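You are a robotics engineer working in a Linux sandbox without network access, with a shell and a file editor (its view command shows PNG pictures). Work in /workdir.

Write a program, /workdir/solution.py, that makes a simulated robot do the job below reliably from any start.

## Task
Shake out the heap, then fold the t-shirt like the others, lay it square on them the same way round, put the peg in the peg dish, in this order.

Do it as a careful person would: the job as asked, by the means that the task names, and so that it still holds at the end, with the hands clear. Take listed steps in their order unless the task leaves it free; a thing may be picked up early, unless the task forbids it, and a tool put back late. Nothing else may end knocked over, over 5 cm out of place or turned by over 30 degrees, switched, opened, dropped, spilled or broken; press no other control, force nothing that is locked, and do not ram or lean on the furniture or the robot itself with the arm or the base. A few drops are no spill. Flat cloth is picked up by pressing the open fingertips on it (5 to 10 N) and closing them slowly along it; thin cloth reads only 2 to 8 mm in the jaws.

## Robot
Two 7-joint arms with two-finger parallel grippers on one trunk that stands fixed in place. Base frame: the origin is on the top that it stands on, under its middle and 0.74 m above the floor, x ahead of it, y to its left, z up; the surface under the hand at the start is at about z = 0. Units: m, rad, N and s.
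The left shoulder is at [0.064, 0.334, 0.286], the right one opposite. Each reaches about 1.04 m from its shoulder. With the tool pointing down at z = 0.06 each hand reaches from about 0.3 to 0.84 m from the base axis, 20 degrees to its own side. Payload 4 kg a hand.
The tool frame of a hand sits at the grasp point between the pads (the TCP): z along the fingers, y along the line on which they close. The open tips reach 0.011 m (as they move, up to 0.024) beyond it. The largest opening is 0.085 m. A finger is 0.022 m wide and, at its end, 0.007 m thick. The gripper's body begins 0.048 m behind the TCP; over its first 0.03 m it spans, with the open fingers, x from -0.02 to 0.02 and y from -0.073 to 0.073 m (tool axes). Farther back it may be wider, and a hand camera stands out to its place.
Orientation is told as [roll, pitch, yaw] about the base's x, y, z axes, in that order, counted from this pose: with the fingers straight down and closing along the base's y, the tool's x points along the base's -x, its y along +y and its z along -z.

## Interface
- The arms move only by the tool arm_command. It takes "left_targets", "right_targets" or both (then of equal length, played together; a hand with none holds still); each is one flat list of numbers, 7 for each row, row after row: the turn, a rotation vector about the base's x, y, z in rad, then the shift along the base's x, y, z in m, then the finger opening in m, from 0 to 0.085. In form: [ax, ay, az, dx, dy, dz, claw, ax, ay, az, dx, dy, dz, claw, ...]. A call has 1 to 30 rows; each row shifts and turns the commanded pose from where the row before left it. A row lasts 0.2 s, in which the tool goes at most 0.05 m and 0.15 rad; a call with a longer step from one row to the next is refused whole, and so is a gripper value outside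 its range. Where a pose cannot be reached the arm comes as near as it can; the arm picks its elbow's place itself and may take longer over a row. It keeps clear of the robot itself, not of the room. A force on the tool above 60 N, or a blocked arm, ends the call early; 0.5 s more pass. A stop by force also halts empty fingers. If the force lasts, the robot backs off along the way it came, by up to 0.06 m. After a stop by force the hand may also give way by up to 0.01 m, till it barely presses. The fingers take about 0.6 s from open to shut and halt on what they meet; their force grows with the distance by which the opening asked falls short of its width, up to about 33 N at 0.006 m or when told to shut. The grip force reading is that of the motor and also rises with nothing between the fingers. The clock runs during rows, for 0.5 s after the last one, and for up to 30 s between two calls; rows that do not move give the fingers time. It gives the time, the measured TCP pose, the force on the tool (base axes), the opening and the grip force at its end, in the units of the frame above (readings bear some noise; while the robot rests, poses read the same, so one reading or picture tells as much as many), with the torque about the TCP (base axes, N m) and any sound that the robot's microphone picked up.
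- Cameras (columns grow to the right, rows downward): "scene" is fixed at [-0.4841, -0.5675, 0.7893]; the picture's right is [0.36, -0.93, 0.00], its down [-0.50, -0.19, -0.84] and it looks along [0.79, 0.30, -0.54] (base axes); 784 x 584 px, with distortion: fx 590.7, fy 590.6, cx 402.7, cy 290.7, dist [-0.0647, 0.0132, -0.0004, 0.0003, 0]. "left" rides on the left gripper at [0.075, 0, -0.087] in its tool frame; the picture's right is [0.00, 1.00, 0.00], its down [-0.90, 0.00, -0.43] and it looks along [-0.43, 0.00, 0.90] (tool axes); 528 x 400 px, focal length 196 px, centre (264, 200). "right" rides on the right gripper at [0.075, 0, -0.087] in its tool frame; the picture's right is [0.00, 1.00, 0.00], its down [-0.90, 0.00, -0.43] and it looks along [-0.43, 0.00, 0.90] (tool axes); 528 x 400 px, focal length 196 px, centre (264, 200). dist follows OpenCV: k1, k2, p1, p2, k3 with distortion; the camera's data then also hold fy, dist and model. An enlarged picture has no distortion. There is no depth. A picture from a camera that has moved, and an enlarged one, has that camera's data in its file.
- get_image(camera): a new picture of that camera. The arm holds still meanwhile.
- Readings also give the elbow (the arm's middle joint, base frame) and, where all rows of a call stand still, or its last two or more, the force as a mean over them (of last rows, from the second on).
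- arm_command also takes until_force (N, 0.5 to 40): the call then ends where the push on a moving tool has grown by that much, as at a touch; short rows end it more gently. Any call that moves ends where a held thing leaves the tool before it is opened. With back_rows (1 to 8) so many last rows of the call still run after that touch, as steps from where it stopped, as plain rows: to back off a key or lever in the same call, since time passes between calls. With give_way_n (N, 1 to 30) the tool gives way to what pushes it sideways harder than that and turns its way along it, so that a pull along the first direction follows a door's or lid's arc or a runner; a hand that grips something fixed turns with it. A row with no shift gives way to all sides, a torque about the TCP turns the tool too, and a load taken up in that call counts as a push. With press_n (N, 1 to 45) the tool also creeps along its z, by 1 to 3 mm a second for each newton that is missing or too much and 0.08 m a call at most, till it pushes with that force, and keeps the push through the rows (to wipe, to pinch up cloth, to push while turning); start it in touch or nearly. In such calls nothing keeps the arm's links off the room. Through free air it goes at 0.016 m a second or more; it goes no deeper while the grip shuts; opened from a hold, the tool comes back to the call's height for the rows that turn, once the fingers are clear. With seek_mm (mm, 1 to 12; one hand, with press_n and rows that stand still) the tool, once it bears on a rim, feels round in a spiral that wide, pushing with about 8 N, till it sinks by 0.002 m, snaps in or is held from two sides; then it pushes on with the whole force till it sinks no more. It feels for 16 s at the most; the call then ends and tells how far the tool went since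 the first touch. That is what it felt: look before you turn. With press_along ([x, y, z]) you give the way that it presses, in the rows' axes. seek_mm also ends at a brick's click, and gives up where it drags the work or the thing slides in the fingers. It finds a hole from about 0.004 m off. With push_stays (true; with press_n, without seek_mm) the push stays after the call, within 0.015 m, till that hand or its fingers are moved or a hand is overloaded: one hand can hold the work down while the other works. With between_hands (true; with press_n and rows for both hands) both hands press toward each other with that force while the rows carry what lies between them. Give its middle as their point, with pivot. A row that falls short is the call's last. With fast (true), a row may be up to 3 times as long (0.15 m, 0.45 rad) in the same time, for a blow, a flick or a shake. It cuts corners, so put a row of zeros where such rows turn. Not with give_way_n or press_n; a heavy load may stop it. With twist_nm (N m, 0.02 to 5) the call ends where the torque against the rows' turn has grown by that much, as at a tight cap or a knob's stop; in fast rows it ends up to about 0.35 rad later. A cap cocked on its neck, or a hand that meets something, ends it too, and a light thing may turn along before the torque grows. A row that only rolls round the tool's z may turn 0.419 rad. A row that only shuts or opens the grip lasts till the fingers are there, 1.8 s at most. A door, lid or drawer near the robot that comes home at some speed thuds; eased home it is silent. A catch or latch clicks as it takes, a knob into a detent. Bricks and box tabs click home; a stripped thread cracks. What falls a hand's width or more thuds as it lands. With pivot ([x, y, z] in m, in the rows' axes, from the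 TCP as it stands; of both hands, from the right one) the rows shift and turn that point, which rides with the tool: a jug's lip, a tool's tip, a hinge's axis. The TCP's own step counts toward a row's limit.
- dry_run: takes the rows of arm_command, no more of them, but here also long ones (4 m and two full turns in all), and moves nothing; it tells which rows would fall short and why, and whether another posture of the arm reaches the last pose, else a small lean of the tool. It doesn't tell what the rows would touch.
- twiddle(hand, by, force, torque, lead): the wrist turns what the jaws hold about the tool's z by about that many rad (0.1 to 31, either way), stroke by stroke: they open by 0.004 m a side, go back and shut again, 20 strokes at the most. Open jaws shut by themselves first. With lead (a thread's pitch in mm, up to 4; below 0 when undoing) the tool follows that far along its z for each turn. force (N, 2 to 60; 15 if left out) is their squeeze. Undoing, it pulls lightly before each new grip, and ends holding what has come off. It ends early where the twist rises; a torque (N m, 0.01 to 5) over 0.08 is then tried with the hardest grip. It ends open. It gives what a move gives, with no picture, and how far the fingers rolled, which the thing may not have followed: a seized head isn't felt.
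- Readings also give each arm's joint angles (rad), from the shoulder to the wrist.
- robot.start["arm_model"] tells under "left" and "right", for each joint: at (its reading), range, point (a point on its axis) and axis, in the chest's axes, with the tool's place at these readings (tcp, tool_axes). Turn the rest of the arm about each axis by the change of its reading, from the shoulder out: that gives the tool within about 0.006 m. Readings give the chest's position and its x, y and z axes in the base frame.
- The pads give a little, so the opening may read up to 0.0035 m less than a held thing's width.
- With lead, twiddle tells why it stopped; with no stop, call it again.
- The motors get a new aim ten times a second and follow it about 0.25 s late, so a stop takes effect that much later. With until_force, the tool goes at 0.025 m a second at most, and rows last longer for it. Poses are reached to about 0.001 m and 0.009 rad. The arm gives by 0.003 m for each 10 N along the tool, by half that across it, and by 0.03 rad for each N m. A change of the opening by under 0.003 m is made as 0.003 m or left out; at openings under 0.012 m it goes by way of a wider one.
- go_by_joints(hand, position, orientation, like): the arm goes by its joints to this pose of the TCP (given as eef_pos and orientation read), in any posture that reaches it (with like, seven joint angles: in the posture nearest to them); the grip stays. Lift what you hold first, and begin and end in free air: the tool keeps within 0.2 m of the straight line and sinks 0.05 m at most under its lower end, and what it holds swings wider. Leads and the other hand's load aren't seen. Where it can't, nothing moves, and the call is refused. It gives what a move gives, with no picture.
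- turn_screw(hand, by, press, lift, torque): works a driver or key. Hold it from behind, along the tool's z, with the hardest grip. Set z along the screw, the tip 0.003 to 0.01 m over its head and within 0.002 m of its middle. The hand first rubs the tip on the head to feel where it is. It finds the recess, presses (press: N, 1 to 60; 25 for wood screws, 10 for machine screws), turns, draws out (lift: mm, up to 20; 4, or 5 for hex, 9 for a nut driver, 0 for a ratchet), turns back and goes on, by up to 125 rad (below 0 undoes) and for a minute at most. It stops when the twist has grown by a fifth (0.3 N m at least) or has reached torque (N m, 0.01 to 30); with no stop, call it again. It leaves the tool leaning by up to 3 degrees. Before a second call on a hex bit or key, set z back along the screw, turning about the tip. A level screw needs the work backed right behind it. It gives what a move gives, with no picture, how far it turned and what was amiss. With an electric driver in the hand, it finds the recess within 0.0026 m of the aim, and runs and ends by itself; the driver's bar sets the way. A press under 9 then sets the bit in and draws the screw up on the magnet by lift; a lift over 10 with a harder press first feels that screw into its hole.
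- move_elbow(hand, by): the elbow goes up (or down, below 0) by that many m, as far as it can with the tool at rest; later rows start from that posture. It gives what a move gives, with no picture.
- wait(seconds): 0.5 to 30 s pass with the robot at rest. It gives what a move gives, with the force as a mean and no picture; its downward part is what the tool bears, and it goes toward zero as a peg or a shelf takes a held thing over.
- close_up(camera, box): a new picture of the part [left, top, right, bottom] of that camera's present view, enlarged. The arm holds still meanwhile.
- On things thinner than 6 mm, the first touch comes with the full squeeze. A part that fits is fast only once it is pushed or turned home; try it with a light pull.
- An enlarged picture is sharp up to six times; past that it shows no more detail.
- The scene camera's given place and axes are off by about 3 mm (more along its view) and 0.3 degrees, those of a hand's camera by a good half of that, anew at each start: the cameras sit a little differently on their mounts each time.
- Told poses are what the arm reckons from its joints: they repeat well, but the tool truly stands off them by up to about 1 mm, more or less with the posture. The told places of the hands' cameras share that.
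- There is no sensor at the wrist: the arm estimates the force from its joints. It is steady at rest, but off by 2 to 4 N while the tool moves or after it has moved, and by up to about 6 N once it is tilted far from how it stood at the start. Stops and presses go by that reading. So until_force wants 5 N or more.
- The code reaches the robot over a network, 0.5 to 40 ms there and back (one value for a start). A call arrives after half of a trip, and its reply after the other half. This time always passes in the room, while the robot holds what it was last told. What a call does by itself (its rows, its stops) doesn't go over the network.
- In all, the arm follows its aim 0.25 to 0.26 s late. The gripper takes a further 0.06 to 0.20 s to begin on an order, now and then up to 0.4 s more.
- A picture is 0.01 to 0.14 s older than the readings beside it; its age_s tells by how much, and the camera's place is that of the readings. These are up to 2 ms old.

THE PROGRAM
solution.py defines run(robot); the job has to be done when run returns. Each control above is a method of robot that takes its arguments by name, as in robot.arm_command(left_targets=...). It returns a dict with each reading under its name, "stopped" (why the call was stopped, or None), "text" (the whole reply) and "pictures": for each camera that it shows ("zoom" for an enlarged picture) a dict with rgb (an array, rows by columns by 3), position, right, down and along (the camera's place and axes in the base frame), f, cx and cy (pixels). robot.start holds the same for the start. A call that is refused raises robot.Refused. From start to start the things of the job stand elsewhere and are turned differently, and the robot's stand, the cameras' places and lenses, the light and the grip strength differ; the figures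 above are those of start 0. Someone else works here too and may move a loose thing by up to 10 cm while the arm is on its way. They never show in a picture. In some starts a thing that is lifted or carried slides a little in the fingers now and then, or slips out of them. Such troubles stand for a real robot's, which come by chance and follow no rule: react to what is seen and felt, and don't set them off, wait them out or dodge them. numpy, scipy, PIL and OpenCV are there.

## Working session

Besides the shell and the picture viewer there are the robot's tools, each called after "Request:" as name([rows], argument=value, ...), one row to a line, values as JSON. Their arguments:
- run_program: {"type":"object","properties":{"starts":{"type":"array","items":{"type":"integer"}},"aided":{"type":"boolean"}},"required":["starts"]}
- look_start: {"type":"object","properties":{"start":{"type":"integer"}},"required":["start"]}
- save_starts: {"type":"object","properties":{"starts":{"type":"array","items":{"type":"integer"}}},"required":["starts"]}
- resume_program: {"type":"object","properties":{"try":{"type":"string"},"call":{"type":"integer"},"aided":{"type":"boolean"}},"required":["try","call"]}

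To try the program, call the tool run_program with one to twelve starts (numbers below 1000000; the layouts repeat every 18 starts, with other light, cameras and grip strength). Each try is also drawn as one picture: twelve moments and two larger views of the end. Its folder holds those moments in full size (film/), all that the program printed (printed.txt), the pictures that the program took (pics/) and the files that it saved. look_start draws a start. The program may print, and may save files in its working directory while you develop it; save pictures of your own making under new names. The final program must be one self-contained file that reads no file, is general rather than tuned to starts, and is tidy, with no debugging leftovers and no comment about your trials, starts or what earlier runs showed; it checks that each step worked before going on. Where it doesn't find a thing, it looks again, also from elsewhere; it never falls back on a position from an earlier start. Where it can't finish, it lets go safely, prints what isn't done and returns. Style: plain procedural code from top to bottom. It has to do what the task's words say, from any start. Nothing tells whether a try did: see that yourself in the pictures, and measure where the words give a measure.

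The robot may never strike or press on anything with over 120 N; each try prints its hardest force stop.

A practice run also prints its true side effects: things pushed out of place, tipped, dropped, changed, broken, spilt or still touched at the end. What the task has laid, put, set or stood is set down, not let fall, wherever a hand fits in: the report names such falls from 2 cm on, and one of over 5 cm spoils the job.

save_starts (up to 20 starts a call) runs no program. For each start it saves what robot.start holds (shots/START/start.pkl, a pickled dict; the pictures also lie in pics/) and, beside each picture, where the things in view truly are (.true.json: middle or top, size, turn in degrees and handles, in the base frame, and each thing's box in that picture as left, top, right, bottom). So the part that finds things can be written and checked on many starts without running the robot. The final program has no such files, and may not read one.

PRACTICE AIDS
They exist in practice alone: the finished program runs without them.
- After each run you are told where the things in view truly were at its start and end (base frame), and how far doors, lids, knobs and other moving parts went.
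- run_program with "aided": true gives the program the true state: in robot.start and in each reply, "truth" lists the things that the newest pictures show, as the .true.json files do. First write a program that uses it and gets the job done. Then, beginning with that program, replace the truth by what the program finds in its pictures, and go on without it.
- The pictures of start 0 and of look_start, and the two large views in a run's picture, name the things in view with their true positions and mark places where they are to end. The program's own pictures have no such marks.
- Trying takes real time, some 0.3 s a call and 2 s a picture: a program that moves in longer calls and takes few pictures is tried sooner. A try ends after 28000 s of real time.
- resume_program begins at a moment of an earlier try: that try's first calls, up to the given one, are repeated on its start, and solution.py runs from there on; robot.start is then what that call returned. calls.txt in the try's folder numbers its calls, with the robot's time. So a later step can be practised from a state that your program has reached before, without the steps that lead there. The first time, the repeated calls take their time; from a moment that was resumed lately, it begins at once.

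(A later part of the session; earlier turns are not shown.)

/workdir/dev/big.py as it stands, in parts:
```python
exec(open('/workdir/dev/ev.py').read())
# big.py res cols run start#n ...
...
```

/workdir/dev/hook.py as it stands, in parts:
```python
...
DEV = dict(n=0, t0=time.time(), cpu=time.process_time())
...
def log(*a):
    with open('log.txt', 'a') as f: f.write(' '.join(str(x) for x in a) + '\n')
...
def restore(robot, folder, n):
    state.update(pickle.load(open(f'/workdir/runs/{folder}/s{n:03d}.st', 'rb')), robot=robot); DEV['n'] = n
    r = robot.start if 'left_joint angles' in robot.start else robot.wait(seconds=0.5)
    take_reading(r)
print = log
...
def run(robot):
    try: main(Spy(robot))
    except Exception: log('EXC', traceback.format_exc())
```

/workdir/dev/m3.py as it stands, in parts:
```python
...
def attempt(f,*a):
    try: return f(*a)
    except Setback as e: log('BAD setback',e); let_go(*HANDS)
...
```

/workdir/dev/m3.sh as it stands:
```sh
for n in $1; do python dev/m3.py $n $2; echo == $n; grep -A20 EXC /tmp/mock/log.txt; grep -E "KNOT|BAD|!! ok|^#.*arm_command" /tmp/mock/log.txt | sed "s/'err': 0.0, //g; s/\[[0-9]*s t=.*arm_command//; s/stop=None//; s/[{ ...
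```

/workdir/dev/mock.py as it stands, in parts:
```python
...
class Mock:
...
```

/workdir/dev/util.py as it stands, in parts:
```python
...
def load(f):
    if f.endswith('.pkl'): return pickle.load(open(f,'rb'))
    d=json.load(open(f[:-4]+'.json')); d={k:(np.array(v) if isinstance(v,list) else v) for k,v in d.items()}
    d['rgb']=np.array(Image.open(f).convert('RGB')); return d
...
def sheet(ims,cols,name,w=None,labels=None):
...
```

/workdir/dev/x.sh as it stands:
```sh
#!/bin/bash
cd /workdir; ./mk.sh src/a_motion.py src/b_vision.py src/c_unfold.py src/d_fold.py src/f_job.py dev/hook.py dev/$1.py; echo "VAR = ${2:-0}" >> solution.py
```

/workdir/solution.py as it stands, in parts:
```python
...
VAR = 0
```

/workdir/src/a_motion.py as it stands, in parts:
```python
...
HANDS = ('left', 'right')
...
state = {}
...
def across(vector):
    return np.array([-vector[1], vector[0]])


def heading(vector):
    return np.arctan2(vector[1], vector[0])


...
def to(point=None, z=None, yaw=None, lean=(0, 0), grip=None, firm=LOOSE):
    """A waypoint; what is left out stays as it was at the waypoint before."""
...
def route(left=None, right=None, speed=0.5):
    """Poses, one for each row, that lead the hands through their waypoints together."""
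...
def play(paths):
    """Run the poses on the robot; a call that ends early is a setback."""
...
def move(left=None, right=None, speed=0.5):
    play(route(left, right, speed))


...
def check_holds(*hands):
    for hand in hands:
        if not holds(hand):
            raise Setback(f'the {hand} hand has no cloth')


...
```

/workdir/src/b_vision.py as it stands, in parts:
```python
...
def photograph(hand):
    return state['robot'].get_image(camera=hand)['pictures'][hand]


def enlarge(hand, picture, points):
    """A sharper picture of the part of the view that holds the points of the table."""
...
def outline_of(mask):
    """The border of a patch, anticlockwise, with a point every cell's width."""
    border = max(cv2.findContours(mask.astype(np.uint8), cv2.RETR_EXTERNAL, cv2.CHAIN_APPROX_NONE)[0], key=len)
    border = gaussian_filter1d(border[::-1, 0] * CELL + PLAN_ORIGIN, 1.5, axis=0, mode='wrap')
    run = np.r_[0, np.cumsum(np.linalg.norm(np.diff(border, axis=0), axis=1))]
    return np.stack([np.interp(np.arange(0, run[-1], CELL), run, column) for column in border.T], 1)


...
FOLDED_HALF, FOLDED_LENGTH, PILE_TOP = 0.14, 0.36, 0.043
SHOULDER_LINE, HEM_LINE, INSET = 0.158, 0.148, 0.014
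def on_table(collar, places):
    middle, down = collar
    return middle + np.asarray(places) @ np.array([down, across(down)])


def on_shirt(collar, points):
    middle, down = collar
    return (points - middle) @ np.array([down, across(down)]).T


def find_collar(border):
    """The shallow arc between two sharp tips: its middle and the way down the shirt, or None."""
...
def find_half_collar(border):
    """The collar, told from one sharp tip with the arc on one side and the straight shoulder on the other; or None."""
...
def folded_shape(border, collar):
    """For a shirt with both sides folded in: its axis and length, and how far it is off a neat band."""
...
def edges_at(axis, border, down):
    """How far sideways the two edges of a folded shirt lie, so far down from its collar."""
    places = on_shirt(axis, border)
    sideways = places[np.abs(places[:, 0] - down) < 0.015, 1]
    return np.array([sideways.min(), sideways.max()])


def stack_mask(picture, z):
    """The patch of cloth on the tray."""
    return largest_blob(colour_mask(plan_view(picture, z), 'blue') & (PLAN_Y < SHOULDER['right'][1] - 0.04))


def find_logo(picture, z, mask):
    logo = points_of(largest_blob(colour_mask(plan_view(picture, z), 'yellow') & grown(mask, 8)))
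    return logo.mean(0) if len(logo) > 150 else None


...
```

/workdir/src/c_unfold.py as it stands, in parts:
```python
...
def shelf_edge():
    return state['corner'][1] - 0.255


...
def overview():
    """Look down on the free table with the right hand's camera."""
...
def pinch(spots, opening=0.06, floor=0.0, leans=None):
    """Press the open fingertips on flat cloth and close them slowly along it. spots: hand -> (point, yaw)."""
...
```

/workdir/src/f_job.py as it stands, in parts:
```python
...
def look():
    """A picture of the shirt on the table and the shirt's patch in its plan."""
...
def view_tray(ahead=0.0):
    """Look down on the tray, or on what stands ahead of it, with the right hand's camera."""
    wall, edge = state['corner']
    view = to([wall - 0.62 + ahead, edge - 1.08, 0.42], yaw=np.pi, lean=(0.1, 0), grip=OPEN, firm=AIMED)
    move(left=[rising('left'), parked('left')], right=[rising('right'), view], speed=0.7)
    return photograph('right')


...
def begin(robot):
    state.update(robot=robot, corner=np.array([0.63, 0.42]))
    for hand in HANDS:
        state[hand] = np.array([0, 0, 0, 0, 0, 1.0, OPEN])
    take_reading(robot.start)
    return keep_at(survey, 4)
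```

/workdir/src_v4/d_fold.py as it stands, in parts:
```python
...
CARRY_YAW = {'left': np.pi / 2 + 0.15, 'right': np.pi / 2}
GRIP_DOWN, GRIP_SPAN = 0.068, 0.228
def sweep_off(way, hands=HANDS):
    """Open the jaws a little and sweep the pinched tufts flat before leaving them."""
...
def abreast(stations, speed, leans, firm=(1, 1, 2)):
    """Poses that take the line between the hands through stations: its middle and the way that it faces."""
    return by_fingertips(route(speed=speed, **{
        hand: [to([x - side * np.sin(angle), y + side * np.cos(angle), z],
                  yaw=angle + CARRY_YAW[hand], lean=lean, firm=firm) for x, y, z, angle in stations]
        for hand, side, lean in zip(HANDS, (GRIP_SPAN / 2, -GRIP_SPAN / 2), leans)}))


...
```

View /workdir/v/a.png

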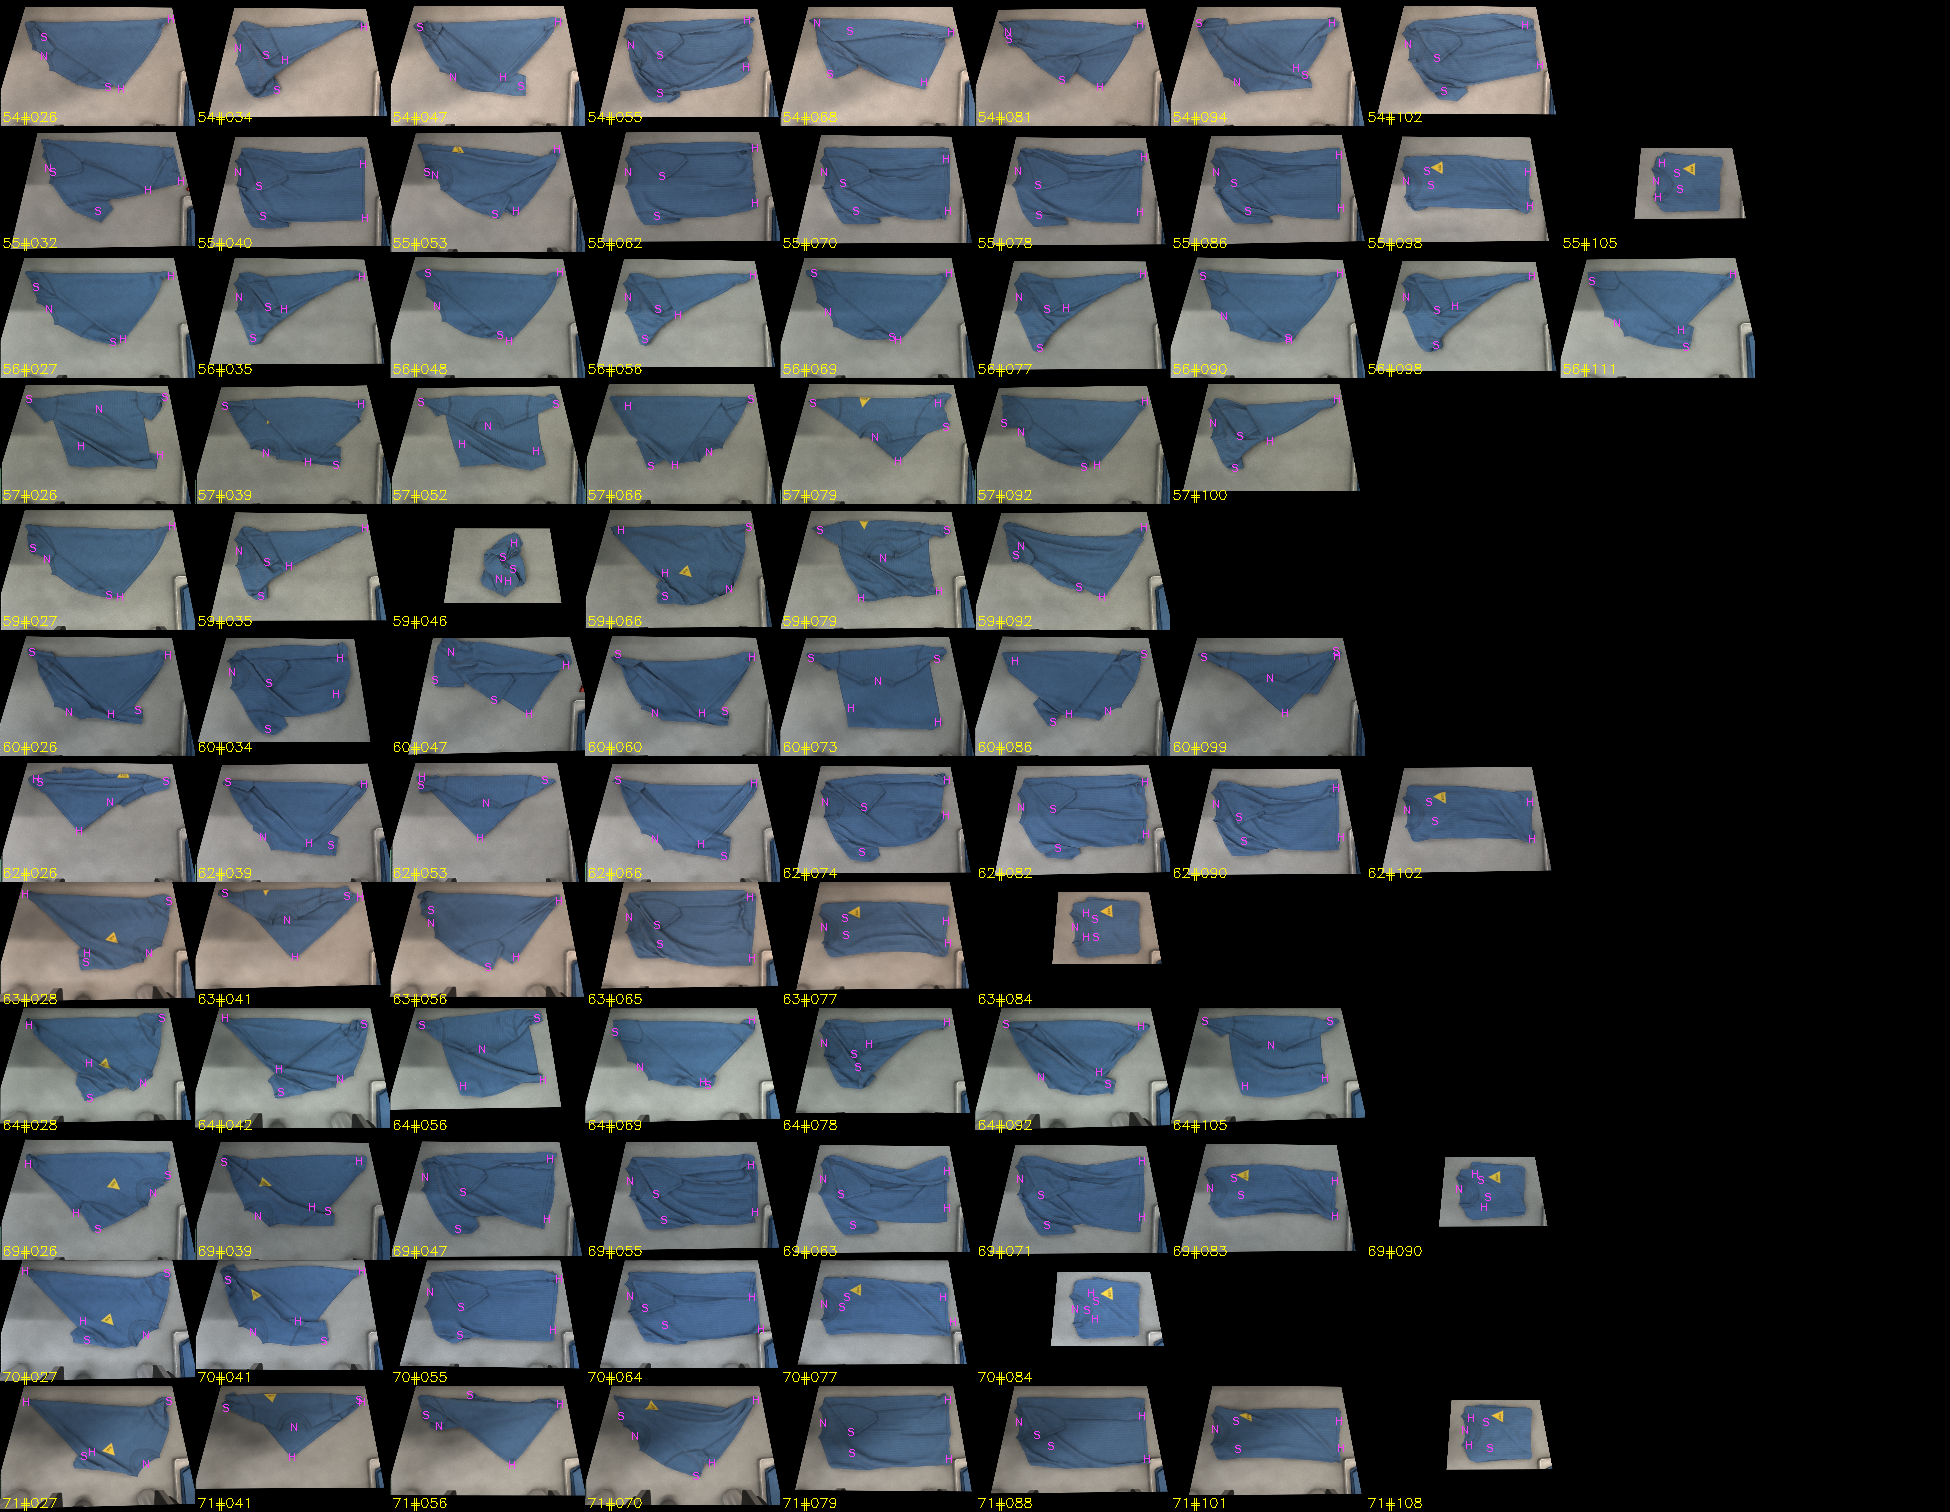

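```bash
cd /workdir && for s in 55 62 69 70 71 63; do echo == $s; grep -A4 "close_up.*look" runs/027_start$s/log.txt | grep "close_up\|SEE corner" | sed 's/\[[0-9]*s t=.*//' | tr -d '\n' | sed 's/#/\n#/g' | grep corner | cut -c1-150; done; python dev/big.py 0.0017 4 027 55#62 55#70 55#78 55#86 69#47 69#55 69#63 69#71 62#74 62#82 62#90 63#65 70#55 70#64 71#79 71#88 >/dev/null
```

```text
== 55
#32 SEE corner [ 0.662 -0.237] shoulder [0.378 0.205] hem [ 0.53  -0.379] neck -0.023512483
#53 SEE corner [ 0.618 -0.268] shoulder [0.365 0.183] hem None neck 0.009561181
#78 SEE corner [ 0.678 -0.165] shoulder [0.349 0.29 ] hem [ 0.323 -0.314] neck -0.0064513683
== 62
#66 SEE corner [ 0.575 -0.24 ] shoulder [0.26  0.037] hem None neck -0.010140538
#74 SEE corner [ 0.622 -0.142] shoulder [0.345 0.255] hem None neck 0.004159212
#82 SEE corner [ 0.639 -0.225] shoulder [0.331 0.249] hem [ 0.381 -0.336] neck -0.014081955
== 69
#39 SEE corner [ 0.579 -0.295] shoulder [0.288 0.012] hem None neck 0.047616005
#47 SEE corner [ 0.631 -0.279] shoulder [0.378 0.262] hem None neck -0.005773306
#63 SEE corner [ 0.676 -0.164] shoulder [0.363 0.229] hem [ 0.373 -0.37 ] neck -0.0028949976
#71 SEE corner [ 0.621 -0.309] shoulder [0.349 0.211] hem [ 0.32  -0.371] neck 0.019317985
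== 70
#41 SEE corner [ 0.595 -0.281] shoulder [ 0.222 -0.014] hem None neck 0.07995105
#46 SEE corner [ 0.596 -0.279] shoulder [ 0.222 -0.014] hem None neck 0.081347466
== 71
#70 SEE corner [ 0.654 -0.185] shoulder [0.272 0.061] hem None neck 0.07421386
== 63
#56 SEE corner [ 0.665 -0.213] shoulder [0.307 0.112] hem None neck -0.012953877
```

View /workdir/v/a.png

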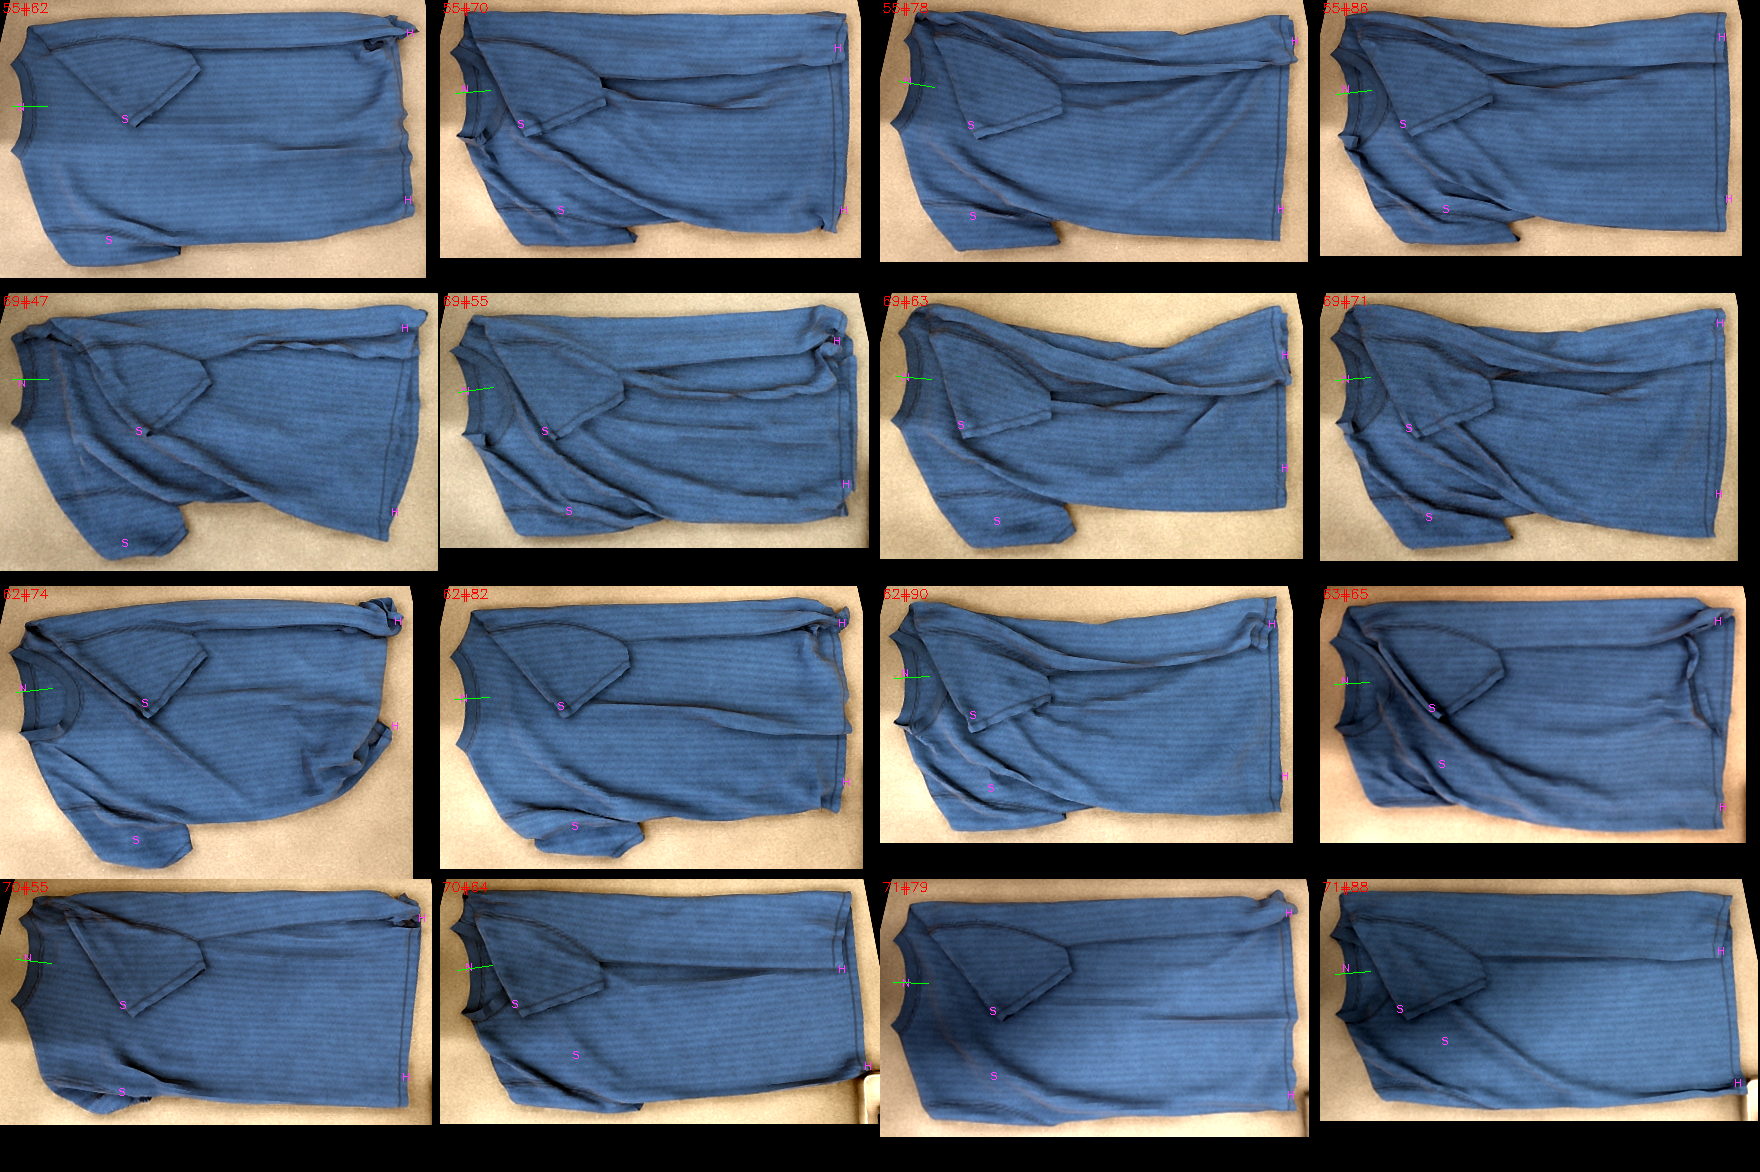

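```bash
cd /workdir && for s in 63 69 70; do echo == $s; grep -A2 "arm_command.*\(lift_folded\|fold_in_half\|lay_on_pile\)" runs/027_start$s/log.txt | grep -v '^--' | sed 's/\[[0-9]*s t=\([0-9.]*\) cpu=[0-9.]*\]/\1/; s/arm_command keep_at>stack_shirt>//; s/ o=.* F=/ F=/; s/ f=.*//; s/stop=None//' | tr -d '\n' | sed 's/#/\n#/g; s/   */ /g' | cut -c1-220; done
```

```text
== 63

#78 225.8 advance>fold_in_half>pinch rows=11 l [ 0.293 -0.124 0.025] F=[0.3, 0.4, 6.6] w=0.0504 r [ 0.525 -0.125 0.027] F=[-1.7, -2.2, 8.0] w=0.0508
#79 229.7 advance>fold_in_half>pinch rows=8 l [ 0.293 -0.125 0.028] F=[-0.2, -0.1, 5.6] w=0.0046 r [ 0.525 -0.125 0.03 ] F=[0.0, -1.7, 4.2] w=0.0028
#80 234.6 advance>fold_in_half rows=19 l [ 0.29 -0.396 0.039] F=[-1.0, -0.5, 1.6] w=0.0038 r [ 0.52 -0.399 0.038] F=[-0.6, 0.7, 0.8] w=0.0028
#81 236.5 advance>fold_in_half>sweep_off rows=6 l [ 0.289 -0.436 0.089] F=[-0.1, -0.9, 1.0] w=0.0301 r [ 0.52 -0.439 0.088] F=[0.5, -2.5, -0.5] w=0.0301
#90 248.3 lift_folded>pinch rows=11 l [ 0.292 -0.143 0.025] F=[-0.2, -1.3, 9.1] w=0.0668 r [ 0.521 -0.138 0.028] F=[0.6, -4.3, 9.2] w=0.0668
#91 252.0 lift_folded>pinch rows=9 l [ 0.292 -0.143 0.034] F=[-1.1, -1.6, 12.6] w=0.0091 r [ 0.521 -0.137 0.036] F=[0.3, -4.7, 9.0] w=0.0105
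#92 254.9 lift_folded rows=10 l [ 0.349 -0.238 0.372] F=[0.4, 0.5, 0.5] w=0.0077 r [ 0.48 -0.432 0.373] F=[-0.2, -0.9, -1.4] w=0.008
#94 258.2 lay_on_pile rows=10 l [ 0.097 -0.528 0.368] F=[-1.4, 0.4, -1.6] w=0.0066 r [ 0.095 -0.762 0.38 ] F=[2.2, -2.1, 1.2] w=0.0077
#96 261.4 lay_on_pile rows=8 l [ 0.167 -0.527 0.151] F=[-0.3, 1.1, -2.0] w=0.0063 r [ 0.165 -0.762 0.159] F=[-0.5, 0.0, 2.2] w=0.0077
#98 263.7 lay_on_pile rows=4 l [ 0.231 -0.525 0.09 ] F=[-1.2, -0.1, 0.9] w=0.0063 r [ 0.235 -0.762 0.095] F=[1.7, -0.8, 0.4] w=0.0077
#100 265.6 lay_on_pile>sweep_off rows=6 l [ 0.272 -0.524 0.141] F=[-1.5, 1.1, 0.9] w=0.0304 r [ 0.275 -0.761 0.145] F=[1.0, -2.1, 0.1] w=0.0297
== 69

#84 222.2 advance>fold_in_half>pinch rows=10 l [ 0.348 -0.054 0.025] F=[-1.8, -0.7, 11.5] w=0.042 r [ 0.567 -0.057 0.023] F=[-0.9, -0.8, 4.7] w=0.0504
#85 229.5 advance>fold_in_half>pinch rows=8 l [ 0.349 -0.053 0.028] F=[-0.8, -1.1, 6.7] w=0.0084 r [ 0.567 -0.057 0.027] F=[0.1, -0.2, 2.5] w=0.0036
#86 234.1 advance>fold_in_half rows=19 l [ 0.34 -0.317 0.039] F=[-0.1, 1.0, 0.9] w=0.0067 r [ 0.559 -0.323 0.039] F=[1.3, 1.2, -0.1] w=0.0032
#87 236.0 advance>fold_in_half>sweep_off rows=6 l [ 0.338 -0.356 0.087] F=[0.1, -1.0, -0.6] w=0.03 r [ 0.558 -0.363 0.09 ] F=[0.6, -0.1, -1.8] w=0.0304
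#96 248.6 lift_folded>pinch rows=11 l [ 0.333 -0.073 0.027] F=[1.0, -0.6, 7.1] w=0.0668 r [ 0.561 -0.066 0.025] F=[-0.3, -1.7, 7.7] w=0.0668
#97 251.9 lift_folded>pinch rows=9 l [ 0.332 -0.071 0.032] F=[1.1, -0.9, 3.9] w=0.0076 r [ 0.563 -0.066 0.034] F=[-0.8, -0.6, 8.8] w=0.0092
#98 255.3 lift_folded rows=10 l [ 0.349 -0.168 0.376] F=[-0.6, -1.3, -0.8] w=0.0063 r [ 0.48 -0.359 0.375] F=[0.0, 0.7, -1.1] w=0.008
#100 259.1 lay_on_pile rows=11 l [ 0.134 -0.477 0.371] F=[1.0, -4.1, 1.8] w=0.0053 r [ 0.122 -0.71 0.378] F=[0.0, 1.6, -2.3] w=0.0076
#102 262.3 lay_on_pile rows=8 l [ 0.204 -0.478 0.153] F=[-0.5, -3.3, 2.1] w=0.0048 r [ 0.192 -0.712 0.159] F=[0.2, 2.6, -1.4] w=0.0076
#104 264.6 lay_on_pile rows=5 l [ 0.317 -0.481 0.093] F=[0.2, -1.9, 1.0] w=0.0048 r [ 0.315 -0.716 0.095] F=[0.4, 0.8, -0.9] w=0.0076
#106 266.6 lay_on_pile>sweep_off rows=6 l [ 0.357 -0.481 0.143] F=[-0.6, -0.7, -0.5] w=0.0296 r [ 0.354 -0.717 0.145] F=[-0.5, -0.2, -1.1] w=0.0304
== 70

#78 198.3 advance>fold_in_half>pinch rows=10 l [ 0.277 -0.121 0.025] F=[-1.9, 2.3, 10.7] w=0.0508 r [ 0.526 -0.134 0.026] F=[-0.8, -0.6, 5.3] w=0.0505
#79 205.7 advance>fold_in_half>pinch rows=8 l [ 0.278 -0.123 0.029] F=[0.1, -1.8, 5.1] w=0.0049 r [ 0.526 -0.134 0.03 ] F=[0.4, 1.1, 2.2] w=0.0035
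#80 210.2 advance>fold_in_half rows=19 l [ 0.263 -0.388 0.037] F=[0.7, 0.0, 0.3] w=0.0041 r [ 0.512 -0.404 0.038] F=[0.7, 0.3, 0.1] w=0.0035
#81 212.7 advance>fold_in_half>sweep_off rows=6 l [ 0.26 -0.428 0.087] F=[-0.1, 0.1, 0.0] w=0.0299 r [ 0.509 -0.444 0.088] F=[1.2, 0.7, -1.4] w=0.0304
#90 224.8 lift_folded>pinch rows=11 l [ 0.284 -0.142 0.027] F=[0.3, -2.2, 10.2] w=0.0667 r [ 0.511 -0.143 0.027] F=[-0.2, -0.5, 9.1] w=0.0664
#91 232.6 lift_folded>pinch rows=9 l [ 0.284 -0.139 0.033] F=[0.5, -0.3, 7.7] w=0.0067 r [ 0.51 -0.143 0.031] F=[0.5, 0.5, 3.0] w=0.0081
#92 235.9 lift_folded rows=10 l [ 0.348 -0.24 0.374] F=[1.7, -0.1, -1.0] w=0.0061 r [ 0.482 -0.433 0.378] F=[1.2, 1.6, -2.0] w=0.0075
#94 239.5 lay_on_pile rows=10 l [ 0.099 -0.526 0.369] F=[-1.3, -3.5, -1.5] w=0.0055 r [ 0.11 -0.76 0.38] F=[1.4, -0.3, -1.7] w=0.0075
#96 242.6 lay_on_pile rows=8 l [ 0.168 -0.521 0.152] F=[0.7, -2.2, -0.2] w=0.0055 r [ 0.176 -0.755 0.159] F=[1.8, -0.5, -0.5] w=0.0075
#98 243.9 lay_on_pile rows=3 l [ 0.223 -0.517 0.092] F=[-0.7, -1.5, 0.9] w=0.0052 r [ 0.239 -0.753 0.095] F=[1.4, 0.4, -1.2] w=0.0075
#100 245.8 lay_on_pile>sweep_off rows=6 l [ 0.262 -0.514 0.141] F=[0.8, -1.9, 1.2] w=0.0304 r [ 0.279 -0.75 0.145] F=[0.5, 0.5, -0.4] w=0.0304
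```

```bash
cd /workdir && grep -n "^#5[01] \|^#4[0-9] " runs/011_start23/log.txt | cut -c1-110; grep -h "^#6[0-9] " runs/022_start23/log.txt | cut -c1-100; python -c "
import pickle;print(pickle.load(open('runs/011_start23/s051.st','rb')))"; cat dev/m3.sh dev/m3.py dev/mock.py
```

```text
1:#49 [1243s t=120.2 cpu=0.63] arm_command advance>look>overview rows=2 stop=None 
4:#50 [1243s t=0.0 cpu=0.00] get_image advance>look>overview>photograph 
6:#51 [1244s t=0.0 cpu=0.03] close_up advance>look>enlarge 
#60 [205s t=0.0 cpu=0.00] get_image ending>view_tray>photograph 
#61 [231s t=143.4 cpu=0.10] arm_command ending>lift_folded>pinch rows=11 stop=None 
#63 [308s t=146.9 cpu=0.02] arm_command ending>lift_folded>pinch rows=9 stop=None 
#65 [359s t=149.5 cpu=0.08] arm_command ending>lift_folded rows=10 stop=None 
#67 [409s t=152.4 cpu=0.14] arm_command ending>lay_on_pile rows=10 stop=None 
#69 [450s t=154.8 cpu=0.14] arm_command ending>lay_on_pile rows=8 stop=None 
{'corner': array([0.742, 0.483]), 'left': array([ 0.1897    ,  0.119     ,  0.3798    ,  0.0446281 , -0.15225629,
        2.0001907 ,  0.085     ]), 'right': array([ 3.30000000e-01, -9.73000000e-02,  5.00400000e-01,  1.40998176e-01,
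        1.22788391e-03,  3.14325592e+00,  8.50000000e-02])}
for n in $1; do python dev/m3.py $n $2; echo == $n; grep -A20 EXC /tmp/mock/log.txt; grep -E "KNOT|BAD|!! ok|^#.*arm_command" /tmp/mock/log.txt | sed "s/'err': 0.0, //g; s/\[[0-9]*s t=.*arm_command//; s/stop=None//; s/[{}':]//g" | awk '/!!/{printf "%s",$0; next}{printf "\n%s",$0}' | sed 's/  */ /g' | grep -E "${3:-.}" | cut -c1-170; done
import sys,os; sys.path.insert(0,'/workdir/dev'); from mock import *
os.makedirs('/tmp/mock',exist_ok=True); os.chdir('/tmp/mock'); os.system('rm -f *')
src=''.join(open('/workdir/'+f).read() for f in ('src/a_motion.py','src/b_vision.py','src/c_unfold.py','src/d_fold.py','src/f_job.py','dev/hook.py'))
src=src.replace("raise Setback(f'the {hand} arm has no clear way')","c=room_clearance(bodies[hand]); i=np.unravel_index(c.argmin(),c.shape); log('BAD noway',hand,c.min(),i,c.shape,bodies[hand][i])")
src=src.replace("raise Setback('the arms would meet')","log('BAD meet',gaps.min(),np.unravel_index(gaps.argmin(),gaps.shape),where())")
src=src.replace("    counts = np.maximum(longest(slice(0, 3)) / (0.2","""    if len(sys.argv)>2 and re.search(sys.argv[2],where()):
        for hand in wishes:
            q=follow(hand,np.concatenate([np.linspace(knots[hand][i],knots[hand][i+1],9)[1:] for i in range(len(samples))])[None])[0][7::8]
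            for k,qq in zip(knots[hand][1:],q): log('KNOT',hand[0],k[:6].round(2),qq.round(2))
    counts = np.maximum(longest(slice(0, 3)) / (0.2""")
exec(src)
n=START=int(sys.argv[1])
def attempt(f,*a):
    try: return f(*a)
    except Setback as e: log('BAD setback',e); let_go(*HANDS)
def find_pile(p): state['tray']=state['corner']-[0.36,0.925]; return True
find_room_corner=(lambda f: lambda p: f(p) if p else np.array([0.64,0.43]))(find_room_corner)
def shirt_mask(p,z=0): return np.hypot(PLAN_X-TIP[0],PLAN_Y-TIP[1])<0.03
def main(robot):
    global C,TIP
    begin(robot); overview()
    A=np.array; wall,edge=state['corner']; far=min(wall-0.08,0.61)
    TIP=A([0.47,work_middle()-0.12])
    attempt(hang_again,'left',A([far-0.41,edge-0.45])); overview()
    TIP=A([0.48,work_middle()+0.12])
    attempt(hang_again,'right',A([far-0.36,edge-0.75])); overview()
    attempt(lay_open,A([far-0.01,edge-0.85]),A([far-0.33,edge-0.37]),0.6,True); overview()
    attempt(lay_open,A([far-0.3,edge-0.89]),A([far-0.31,edge-0.29]),0.6,False); overview()
    C=A([min(wall-0.08,0.61)+0.02-0.14,shelf_edge()+0.05]); ax=(C,A([0,-1.0]))
    attempt(fold_sides,on_table(ax,[0.06,-0.155]),on_table(ax,[0.665,-0.155])); overview()
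    ax=(A([min(wall-0.085,0.6)-0.16,shelf_edge()+0.04]),ax[1])
    border=on_table(ax,[[a,b] for a in np.arange(0,0.7,0.01) for b in (-0.135,0.135)])
    attempt(fold_in_half,ax,0.68,border); overview()
    attempt(lift_folded,(ax[0]-[0,0.28],ax[1]))
    pile=(A([wall-0.385,edge-1.085+(0.02 if n in(5,) else 0)]),A([-1.0,0]))
    attempt(lay_on_pile,pile); view_tray()
    attempt(drag_on_pile,on_table(pile,[0.27,0]),A([-0.075,0])); view_tray()
    attempt(drag_on_pile,on_table(pile,[0.18,-0.12]),A([0,0.02])); view_tray(); view_tray(0.26)
run(Mock(n,globals()))
import sys; sys.path.insert(0,'/workdir/dev')
import kin, numpy as np, pickle, time
from scipy.spatial.transform import Rotation as Rot
class Mock:
    Refused=RuntimeError
    def __init__(s,n,G):
        s.start=pickle.load(open(f'/workdir/shots/{n}/start.pkl','rb')); s.G=G; s.t=0
        s.q={h:np.array(s.start[h+'_joint angles']) for h in ('left','right')}; s.g={h:0.085 for h in s.q}; s.worst=9
    def reply(s):
        r=dict(t=s.t,stopped=None,text='')
        for h in s.q:
            t,R,_,_=kin.fk(h,s.q[h]); r[h+'_eef_pos']=t; r[h+'_orientation']=Rot.from_matrix(R@kin.R0).as_euler('xyz'); r[h+'_joint angles']=s.q[h].copy()
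            r[h+'_grip_width']=max(s.g[h],0.003); r[h+'_wrist_force']=[0,0,0]; r[h+'_finger_force']=0
        return r
    def arm_command(s,left_targets=None,right_targets=None,fast=False,**kw):
        rows={h:np.reshape(v,(-1,7)) for h,v in (('left',left_targets),('right',right_targets)) if v}
        P={h:list(kin.fk(h,s.q[h])[:2]) for h in rows}; info={h:dict(err=0,room=9,j6=9,lim=9) for h in rows}; arm=9; t0=s.t
        for h in rows:
            assert len(rows[h])<=30
            assert np.linalg.norm(rows[h][:,:3],axis=1).max()<=(0.45 if fast else 0.15) and np.linalg.norm(rows[h][:,3:6],axis=1).max()<=(0.15 if fast else 0.05),rows[h]
        for i in range(len(next(iter(rows.values())))):
            dt=0.2
            for h in rows:
                r=rows[h][i]; q0=s.q[h]; s.g[h]=r[6]
                for k in range(3):
                    P[h]=[P[h][0]+r[3:6]/3,Rot.from_rotvec(r[:3]/3).as_matrix()@P[h][1]]; s.q[h],e=kin.ik(h,*P[h],s.q[h],20)
                    I=info[h]; I['err']=max(I['err'],e); I['j6']=min(I['j6'],s.q[h][5]); I['lim']=min(I['lim'],(s.G['JOINT_LIMITS']-abs(s.q[h])).min())
                    I['room']=min(I['room'],s.G['room_clearance'](s.G['arm_spheres'](h,s.q[h][None],np.array([r[6]])))[0,:-1].min())
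                dt=max(dt,abs(s.q[h]-q0).max()/1.2)
            a,b=kin.chain('left',s.q['left']),kin.chain('right',s.q['right'])
            arm=min(arm,min(kin.segd(a[i],a[i+1],b[j],b[j+1]) for i in range(5) for j in range(5)))
            s.t+=dt
        s.t+=0.5
        r=s.reply()
        bad=arm<0.125 or any(I['err']>0.003 or I['room']<0.012 or I['j6']<0.1 for I in info.values())
        r[('BAD ' if bad else 'ok ')+f'dt={s.t-t0:.1f} arm={arm:.3f}']={h:{k:round(float(v),3) for k,v in I.items()} for h,I in info.items()}
        return r
    def go_by_joints(s,hand,position,orientation,like):
        T=Rot.from_euler('xyz',orientation).as_matrix()@kin.R0; q,e=kin.ik(hand,np.array(position),T,like); d=abs(q-s.q[hand]).max(); s.t+=d/1.0+0.5; s.q[hand]=q
        r=s.reply(); r[f'ok swing {d:.2f} e={e:.3f}']=''; return r
    def get_image(s,camera): return dict(s.reply(),pictures={camera:{}})
    def close_up(s,camera,box): return dict(s.reply(),pictures={'zoom':{}})
```

```bash
cd /workdir && cat > dev/x3.py <<'E'
PILE = (np.array([0.352, -0.59]), np.array([-0.998, -0.059]))
def peek():
    p = view_tray(); m = stack_mask(p, PILE_TOP + 0.01); d, s = on_shirt(PILE, outline_of(m)).T
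    logo = find_logo(p, PILE_TOP + 0.022, m)
    log('PLACED', np.array([d.min(), d.max(), s.min(), s.max()]), logo is not None and on_shirt(PILE, logo))
    enlarge('right', p, on_table(PILE, [[-0.08, -0.18], [-0.08, 0.18], [0.4, -0.18], [0.4, 0.18]]))
def fold_in_half(axis, length, border):
    line = length / 2 + 0.016
    sides = dict(zip(HANDS, edges_at(axis, border, line) + [INSET, -INSET]))
    pinch({hand: (on_table(axis, [line, sides[hand]]), heading(axis[1]) + 1.5 * np.pi) for hand in HANDS}, 0.05)
    stations = [(0.26, 0.14), (0.05, 0.205), (0.05, 0.206), (0.26, 0.22), (0.43, 0.175), (0.56, 0.085), (0.64, 0.04)]
    move(speed=0.3, **{hand: [to(on_table(axis, [down, sides[hand]]), z=z, firm=(0.6, 1, 4)) for down, z in stations]
                       for hand in HANDS})
    check_holds(*HANDS)
    sweep_off(axis[1])
def lift_folded(axis, down, opening):
    facing = heading(-axis[1])
    spots = {hand: (on_table(axis, [down, side * GRIP_SPAN / 2]), facing + CARRY_YAW[hand])
             for hand, side in zip(HANDS, (-1, 1))}
    pinch(spots, opening, 0.002, leans={'left': (0.4, 0.06), 'right': (0, 0)} if CARRY_YAW['right'] < 2 else {'left': (0.06, -0.3), 'right': (0, 0)})
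    x, y = on_table(axis, [down, 0])
    stations = [(x, y - 0.04, 0.16, facing), (x - 0.01, y - 0.12, 0.3, 1.2), (0.42, y - 0.2, 0.38, 0.6)]
    play(abreast(stations, 0.3, [(0.3, -0.2), (0.1, 0)]))
    check_holds(*HANDS)
def lay_on_pile(pile, ends):
    facing = heading(-pile[1])
    rear = pile[0][0] - np.interp(pile[0][1], [-0.65, -0.57], [0.09, 0.15])
    def stations(places):
        return [(*on_table(pile, [down, 0]), z, facing) for down, z in places]
    leans = [(-0.3, -1.15), (0, -0.1)]
    play(abreast([(0.36, pile[0][1] + 0.14, 0.38, 0)] + stations([(rear - 0.16, 0.38), (rear, 0.38)]), 0.3, leans))
    check_holds(*HANDS)
    places = [(rear - 0.16, 0.38), (rear - 0.16, 0.38), (rear, 0.38), (rear, 0.33), (rear - 0.03, 0.22), (rear - 0.07, 0.16)]
    play(abreast(stations(places), [0.4, 1, 0.4, 1, 1, 1], [state[hand][3:5] for hand in HANDS], (0.5, 1, 2)))
    play(abreast(stations(ends), 0.15, [(0.07, -0.45), (0, 0)]))
def sweep_apart(ways):
    paths = route(speed=[0.018, 0.085, 0.17], **{hand: [to(state[hand][:3] + shift, lean=None, firm=(2, 1, 4))
                  for shift in np.c_[np.outer([0.01, 0.035, 0.035], way), [0.003, 0.015, 0.05]]] for hand, way in ways.items()})
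    for path in paths.values(): path[:, 6] = 0.03
    play(paths)
def packet():
    picture, mask = look(); border = outline_of(mask); collar = find_collar(border) or find_half_collar(border)
    shape = folded_shape(border, collar); log('SHAPE', shape, on_shirt(shape[0], find_logo(picture, 0.022, mask)))
    return shape[0], shape[1], border
def transfer(axis):
    global GRIP_SPAN
    if VAR == 1:
        CARRY_YAW.update(left=0, right=np.pi); GRIP_SPAN = 0.22
        lift_folded(axis, 0.08, 0.055); lay_on_pile(PILE, [(0.075, 0.085)])
        photograph('right'); sweep_apart({'left': -across(PILE[1]), 'right': across(PILE[1])}); peek()
    if VAR == 2:
        lift_folded(axis, 0.048, 0.075); lay_on_pile(PILE, [(0.05, 0.13), (0.045, 0.085)])
        photograph('right'); sweep_off(-PILE[1]); peek()
def main(robot):
    restore(robot, '011_start23', 51); DEV['snap'] = 'lift_folded>call|lay_on_pile>call'
    state['tray'] = state['corner'] - [0.36, 0.925]
    fold_in_half(*packet())
    transfer(packet()[0])
E
cat > dev/m8.py <<'E'
s=open('/workdir/dev/m3.py').read()
exec(s[:s.index('def main(robot)')])
exec(open('/workdir/dev/'+sys.argv[3]+'.py').read()); VAR=int(sys.argv[4]); peek=view_tray
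def main(robot):
    global PILE
    begin(robot); overview()
    A=np.array; wall,edge=state['corner']
    ax=(A([min(wall-0.085,0.6)-0.16,shelf_edge()+0.04]),A([0,-1.0]))
    border=on_table(ax,[[a,b] for a in np.arange(0,0.7,0.01) for b in (-0.135,0.135)])
    attempt(fold_in_half,ax,0.68,border); overview()
    PILE=(A([wall-0.385,edge-1.085+(0.02 if n in(5,) else 0)]),A([-1.0,0]))
    attempt(transfer,(ax[0]-[0,0.30],ax[1]))
run(Mock(n,globals()))
E
cat > dev/m8.sh <<'E'
for n in $1; do python dev/m8.py $n xxx $2 $3; echo == $n; grep -A20 EXC /tmp/mock/log.txt; grep -E "KNOT|BAD|!! ok|^#.*arm_command" /tmp/mock/log.txt | sed "s/'err': 0.0, //g; s/\[[0-9]*s t=.*arm_command//; s/stop=None//; s/[{}':]//g" | awk '/!!/{printf "%s",$0; next}{printf "\n%s",$0}' | sed 's/  */ /g' | grep -E "${4:-.}" | cut -c1-170; done
E
bash dev/m8.sh "0 5 9" x3 1 "BAD|=="; bash dev/m8.sh "5" x3 1 "fold|pile"
```

```text
== 0
== 5
== 9
== 5
#6 attempt>fold_in_half>pinch rows=10 !! ok dt=2.5 arm=0.142 left room 0.09, j6 0.75, lim 0.306, right room 0.06, j6 0.926, lim 0.343
#7 attempt>fold_in_half>pinch rows=8 !! ok dt=2.1 arm=0.201 left room 0.09, j6 0.75, lim 0.856, right room 0.068, j6 0.926, lim 1.105
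#8 attempt>fold_in_half rows=20 !! ok dt=4.5 arm=0.139 left room 0.034, j6 0.771, lim 0.464, right room 0.029, j6 0.759, lim 0.919
#9 attempt>fold_in_half>sweep_off rows=6 !! ok dt=1.7 arm=0.138 left room 0.1, j6 1.031, lim 0.83, right room 0.068, j6 0.791, lim 0.92
#12 attempt>transfer>lift_folded>pinch rows=12 !! ok dt=3.0 arm=0.145 left room 0.086, j6 0.474, lim 0.262, right room 0.083, j6 0.93, lim 0.311
#13 attempt>transfer>lift_folded>pinch rows=8 !! ok dt=2.1 arm=0.210 left room 0.086, j6 0.474, lim 0.767, right room 0.083, j6 0.93, lim 1.072
#14 attempt>transfer>lift_folded rows=10 !! ok dt=2.5 arm=0.214 left room 0.107, j6 0.503, lim 0.768, right room 0.103, j6 0.947, lim 0.624
#15 attempt>transfer>lay_on_pile rows=10 !! ok dt=2.6 arm=0.176 left room 0.128, j6 0.862, lim 0.644, right room 0.156, j6 1.021, lim 0.601
#16 attempt>transfer>lay_on_pile rows=8 !! ok dt=2.1 arm=0.167 left room 0.075, j6 1.122, lim 0.475, right room 0.16, j6 0.485, lim 0.369
#17 attempt>transfer>lay_on_pile rows=4 !! ok dt=1.3 arm=0.226 left room 0.113, j6 0.96, lim 0.487, right room 0.146, j6 0.486, lim 0.378
```

```bash
cd /workdir && bash dev/x.sh x3 1
```

```text
(no output)
```

Request:
resume_program(try="011_start23", call=51, aided=true)

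```text
start 23: the program ran to its end; ended at 164 s after 25 calls; force stops 0; side effects: none; picture: runs/028_start23/film.png
truly, at the start (base frame, m): blue work t-shirt middle [0.169, -0.085, 0.041], its own corners (two of the hem, then the upper outer ends) [[0.074, -0.097, 0.009], [0.177, -0.063, 0.001], [0.082, -0.192, 0.008], [0.095, -0.021, 0.001]], the middle of its top edge [0.274, -0.119, 0.004], 12% lying open; peg middle [0.449, -0.557, 0.009], turned -61.0 degrees; peg dish top [0.498, -0.689, 0.004], turned -61.0 degrees; peg dish middle [0.498, -0.689, 0.015], turned -61.0 degrees; folded work t-shirt middle [0.175, -0.601, 0.033], turned -86.0 degrees; folded work t-shirt middle [0.188, -0.593, 0.013], turned -88.0 degrees; shirt tray middle [0.18, -0.598, 0.013], turned -87.0 degrees
truly, at the end (base frame, m): blue work t-shirt middle [0.16, -0.598, 0.058], its own corners (two of the hem, then the upper outer ends) [[0.294, -0.54, 0.049], [0.315, -0.683, 0.051], [0.148, -0.556, 0.052], [0.18, -0.634, 0.054]], the middle of its top edge [0.345, -0.619, 0.045], 28% lying open; peg middle [0.449, -0.557, 0.009], turned -61.0 degrees; peg dish top [0.498, -0.689, 0.004], turned -61.0 degrees; folded work t-shirt middle [0.175, -0.601, 0.033], turned -86.0 degrees; folded work t-shirt middle [0.188, -0.593, 0.013], turned -88.0 degrees; shirt tray middle [0.18, -0.598, 0.013], turned -87.0 degrees; laundry tote middle [0.521, 0.405, 0.423], turned -93.0 degrees
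```

```bash
cd /workdir; cat > dev/r.sh <<'E'
# summary of the newest run: log lines + sheet of snaps and pictures
R=$(ls -d /workdir/runs/* | tail -1); echo $R; grep -A12 EXC $R/log.txt | tail -4; grep -E "^(SHAPE|PLACED|SETB|SEE)|T \{" $R/log.txt | uniq | sed "s/'//g; s/array//g" | cut -c1-230
python - <<P
import sys; sys.path.insert(0,'/workdir/dev'); from util import *
fs=sorted(glob.glob('$R/q*.jpg')+glob.glob('$R/p*z.pkl')+glob.glob('$R/p*_transfer_*.pkl')+glob.glob('$R/p*_main_*.pkl'),key=lambda f:os.path.basename(f)[1:4])
ims=[np.array(Image.open(f))[150:584,210:784] if f.endswith('jpg') else load(f)['rgb'] for f in fs]
sheet(ims[${1:-0}:],${2:-4},'/workdir/v/a.png',${3:-420},[os.path.basename(f)[:-4] for f in fs][${1:-0}:])
P
E
bash dev/r.sh 1
```

```text
/workdir/runs/028_start23
     T {centre: [0.441, -0.054, 0.008], top_z: 0.029, own_corners: [[0.39, -0.409, 0.002], [0.52, -0.426, 0.002], [0.407, 0.093, 0.001], [0.504, 0.141, 0.006]], lies_open: 0.52, neck: [0.443, 0.253, 0.002]}
SHAPE ((([0.439, 0.269]), ([ 0.015, -1.   ])), np.float64(0.6827161854622787), np.float64(0.020405394195869453)) [0.2   0.088]
     T {centre: [0.45, -0.229, 0.013], top_z: 0.038, own_corners: [[0.385, -0.096, 0.008], [0.524, -0.068, 0.005], [0.404, -0.197, 0.009], [0.513, -0.157, 0.017]], lies_open: 0.29, neck: [0.456, -0.055, 0.002]}
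SHAPE ((([ 0.44 , -0.038]), ([ 0.05 , -0.999])), np.float64(0.36272200075064487), np.float64(0.018399735880874457)) [0.208 0.091]
     T {centre: [0.161, -0.597, 0.059], top_z: 0.099, own_corners: [[0.301, -0.532, 0.05], [0.316, -0.681, 0.052], [0.148, -0.556, 0.052], [0.18, -0.633, 0.054]], lies_open: 0.27, neck: [0.338, -0.616, 0.054]}
     T {centre: [0.16, -0.598, 0.058], top_z: 0.085, own_corners: [[0.294, -0.54, 0.049], [0.315, -0.683, 0.051], [0.148, -0.556, 0.052], [0.18, -0.634, 0.054]], lies_open: 0.28, neck: [0.345, -0.619, 0.045]}
PLACED [-0.012  0.353 -0.155  0.145] [0.19  0.091]
     T {centre: [0.16, -0.598, 0.058], top_z: 0.085, own_corners: [[0.294, -0.54, 0.049], [0.315, -0.683, 0.051], [0.148, -0.556, 0.052], [0.18, -0.634, 0.054]], lies_open: 0.28, neck: [0.345, -0.619, 0.045]}
```

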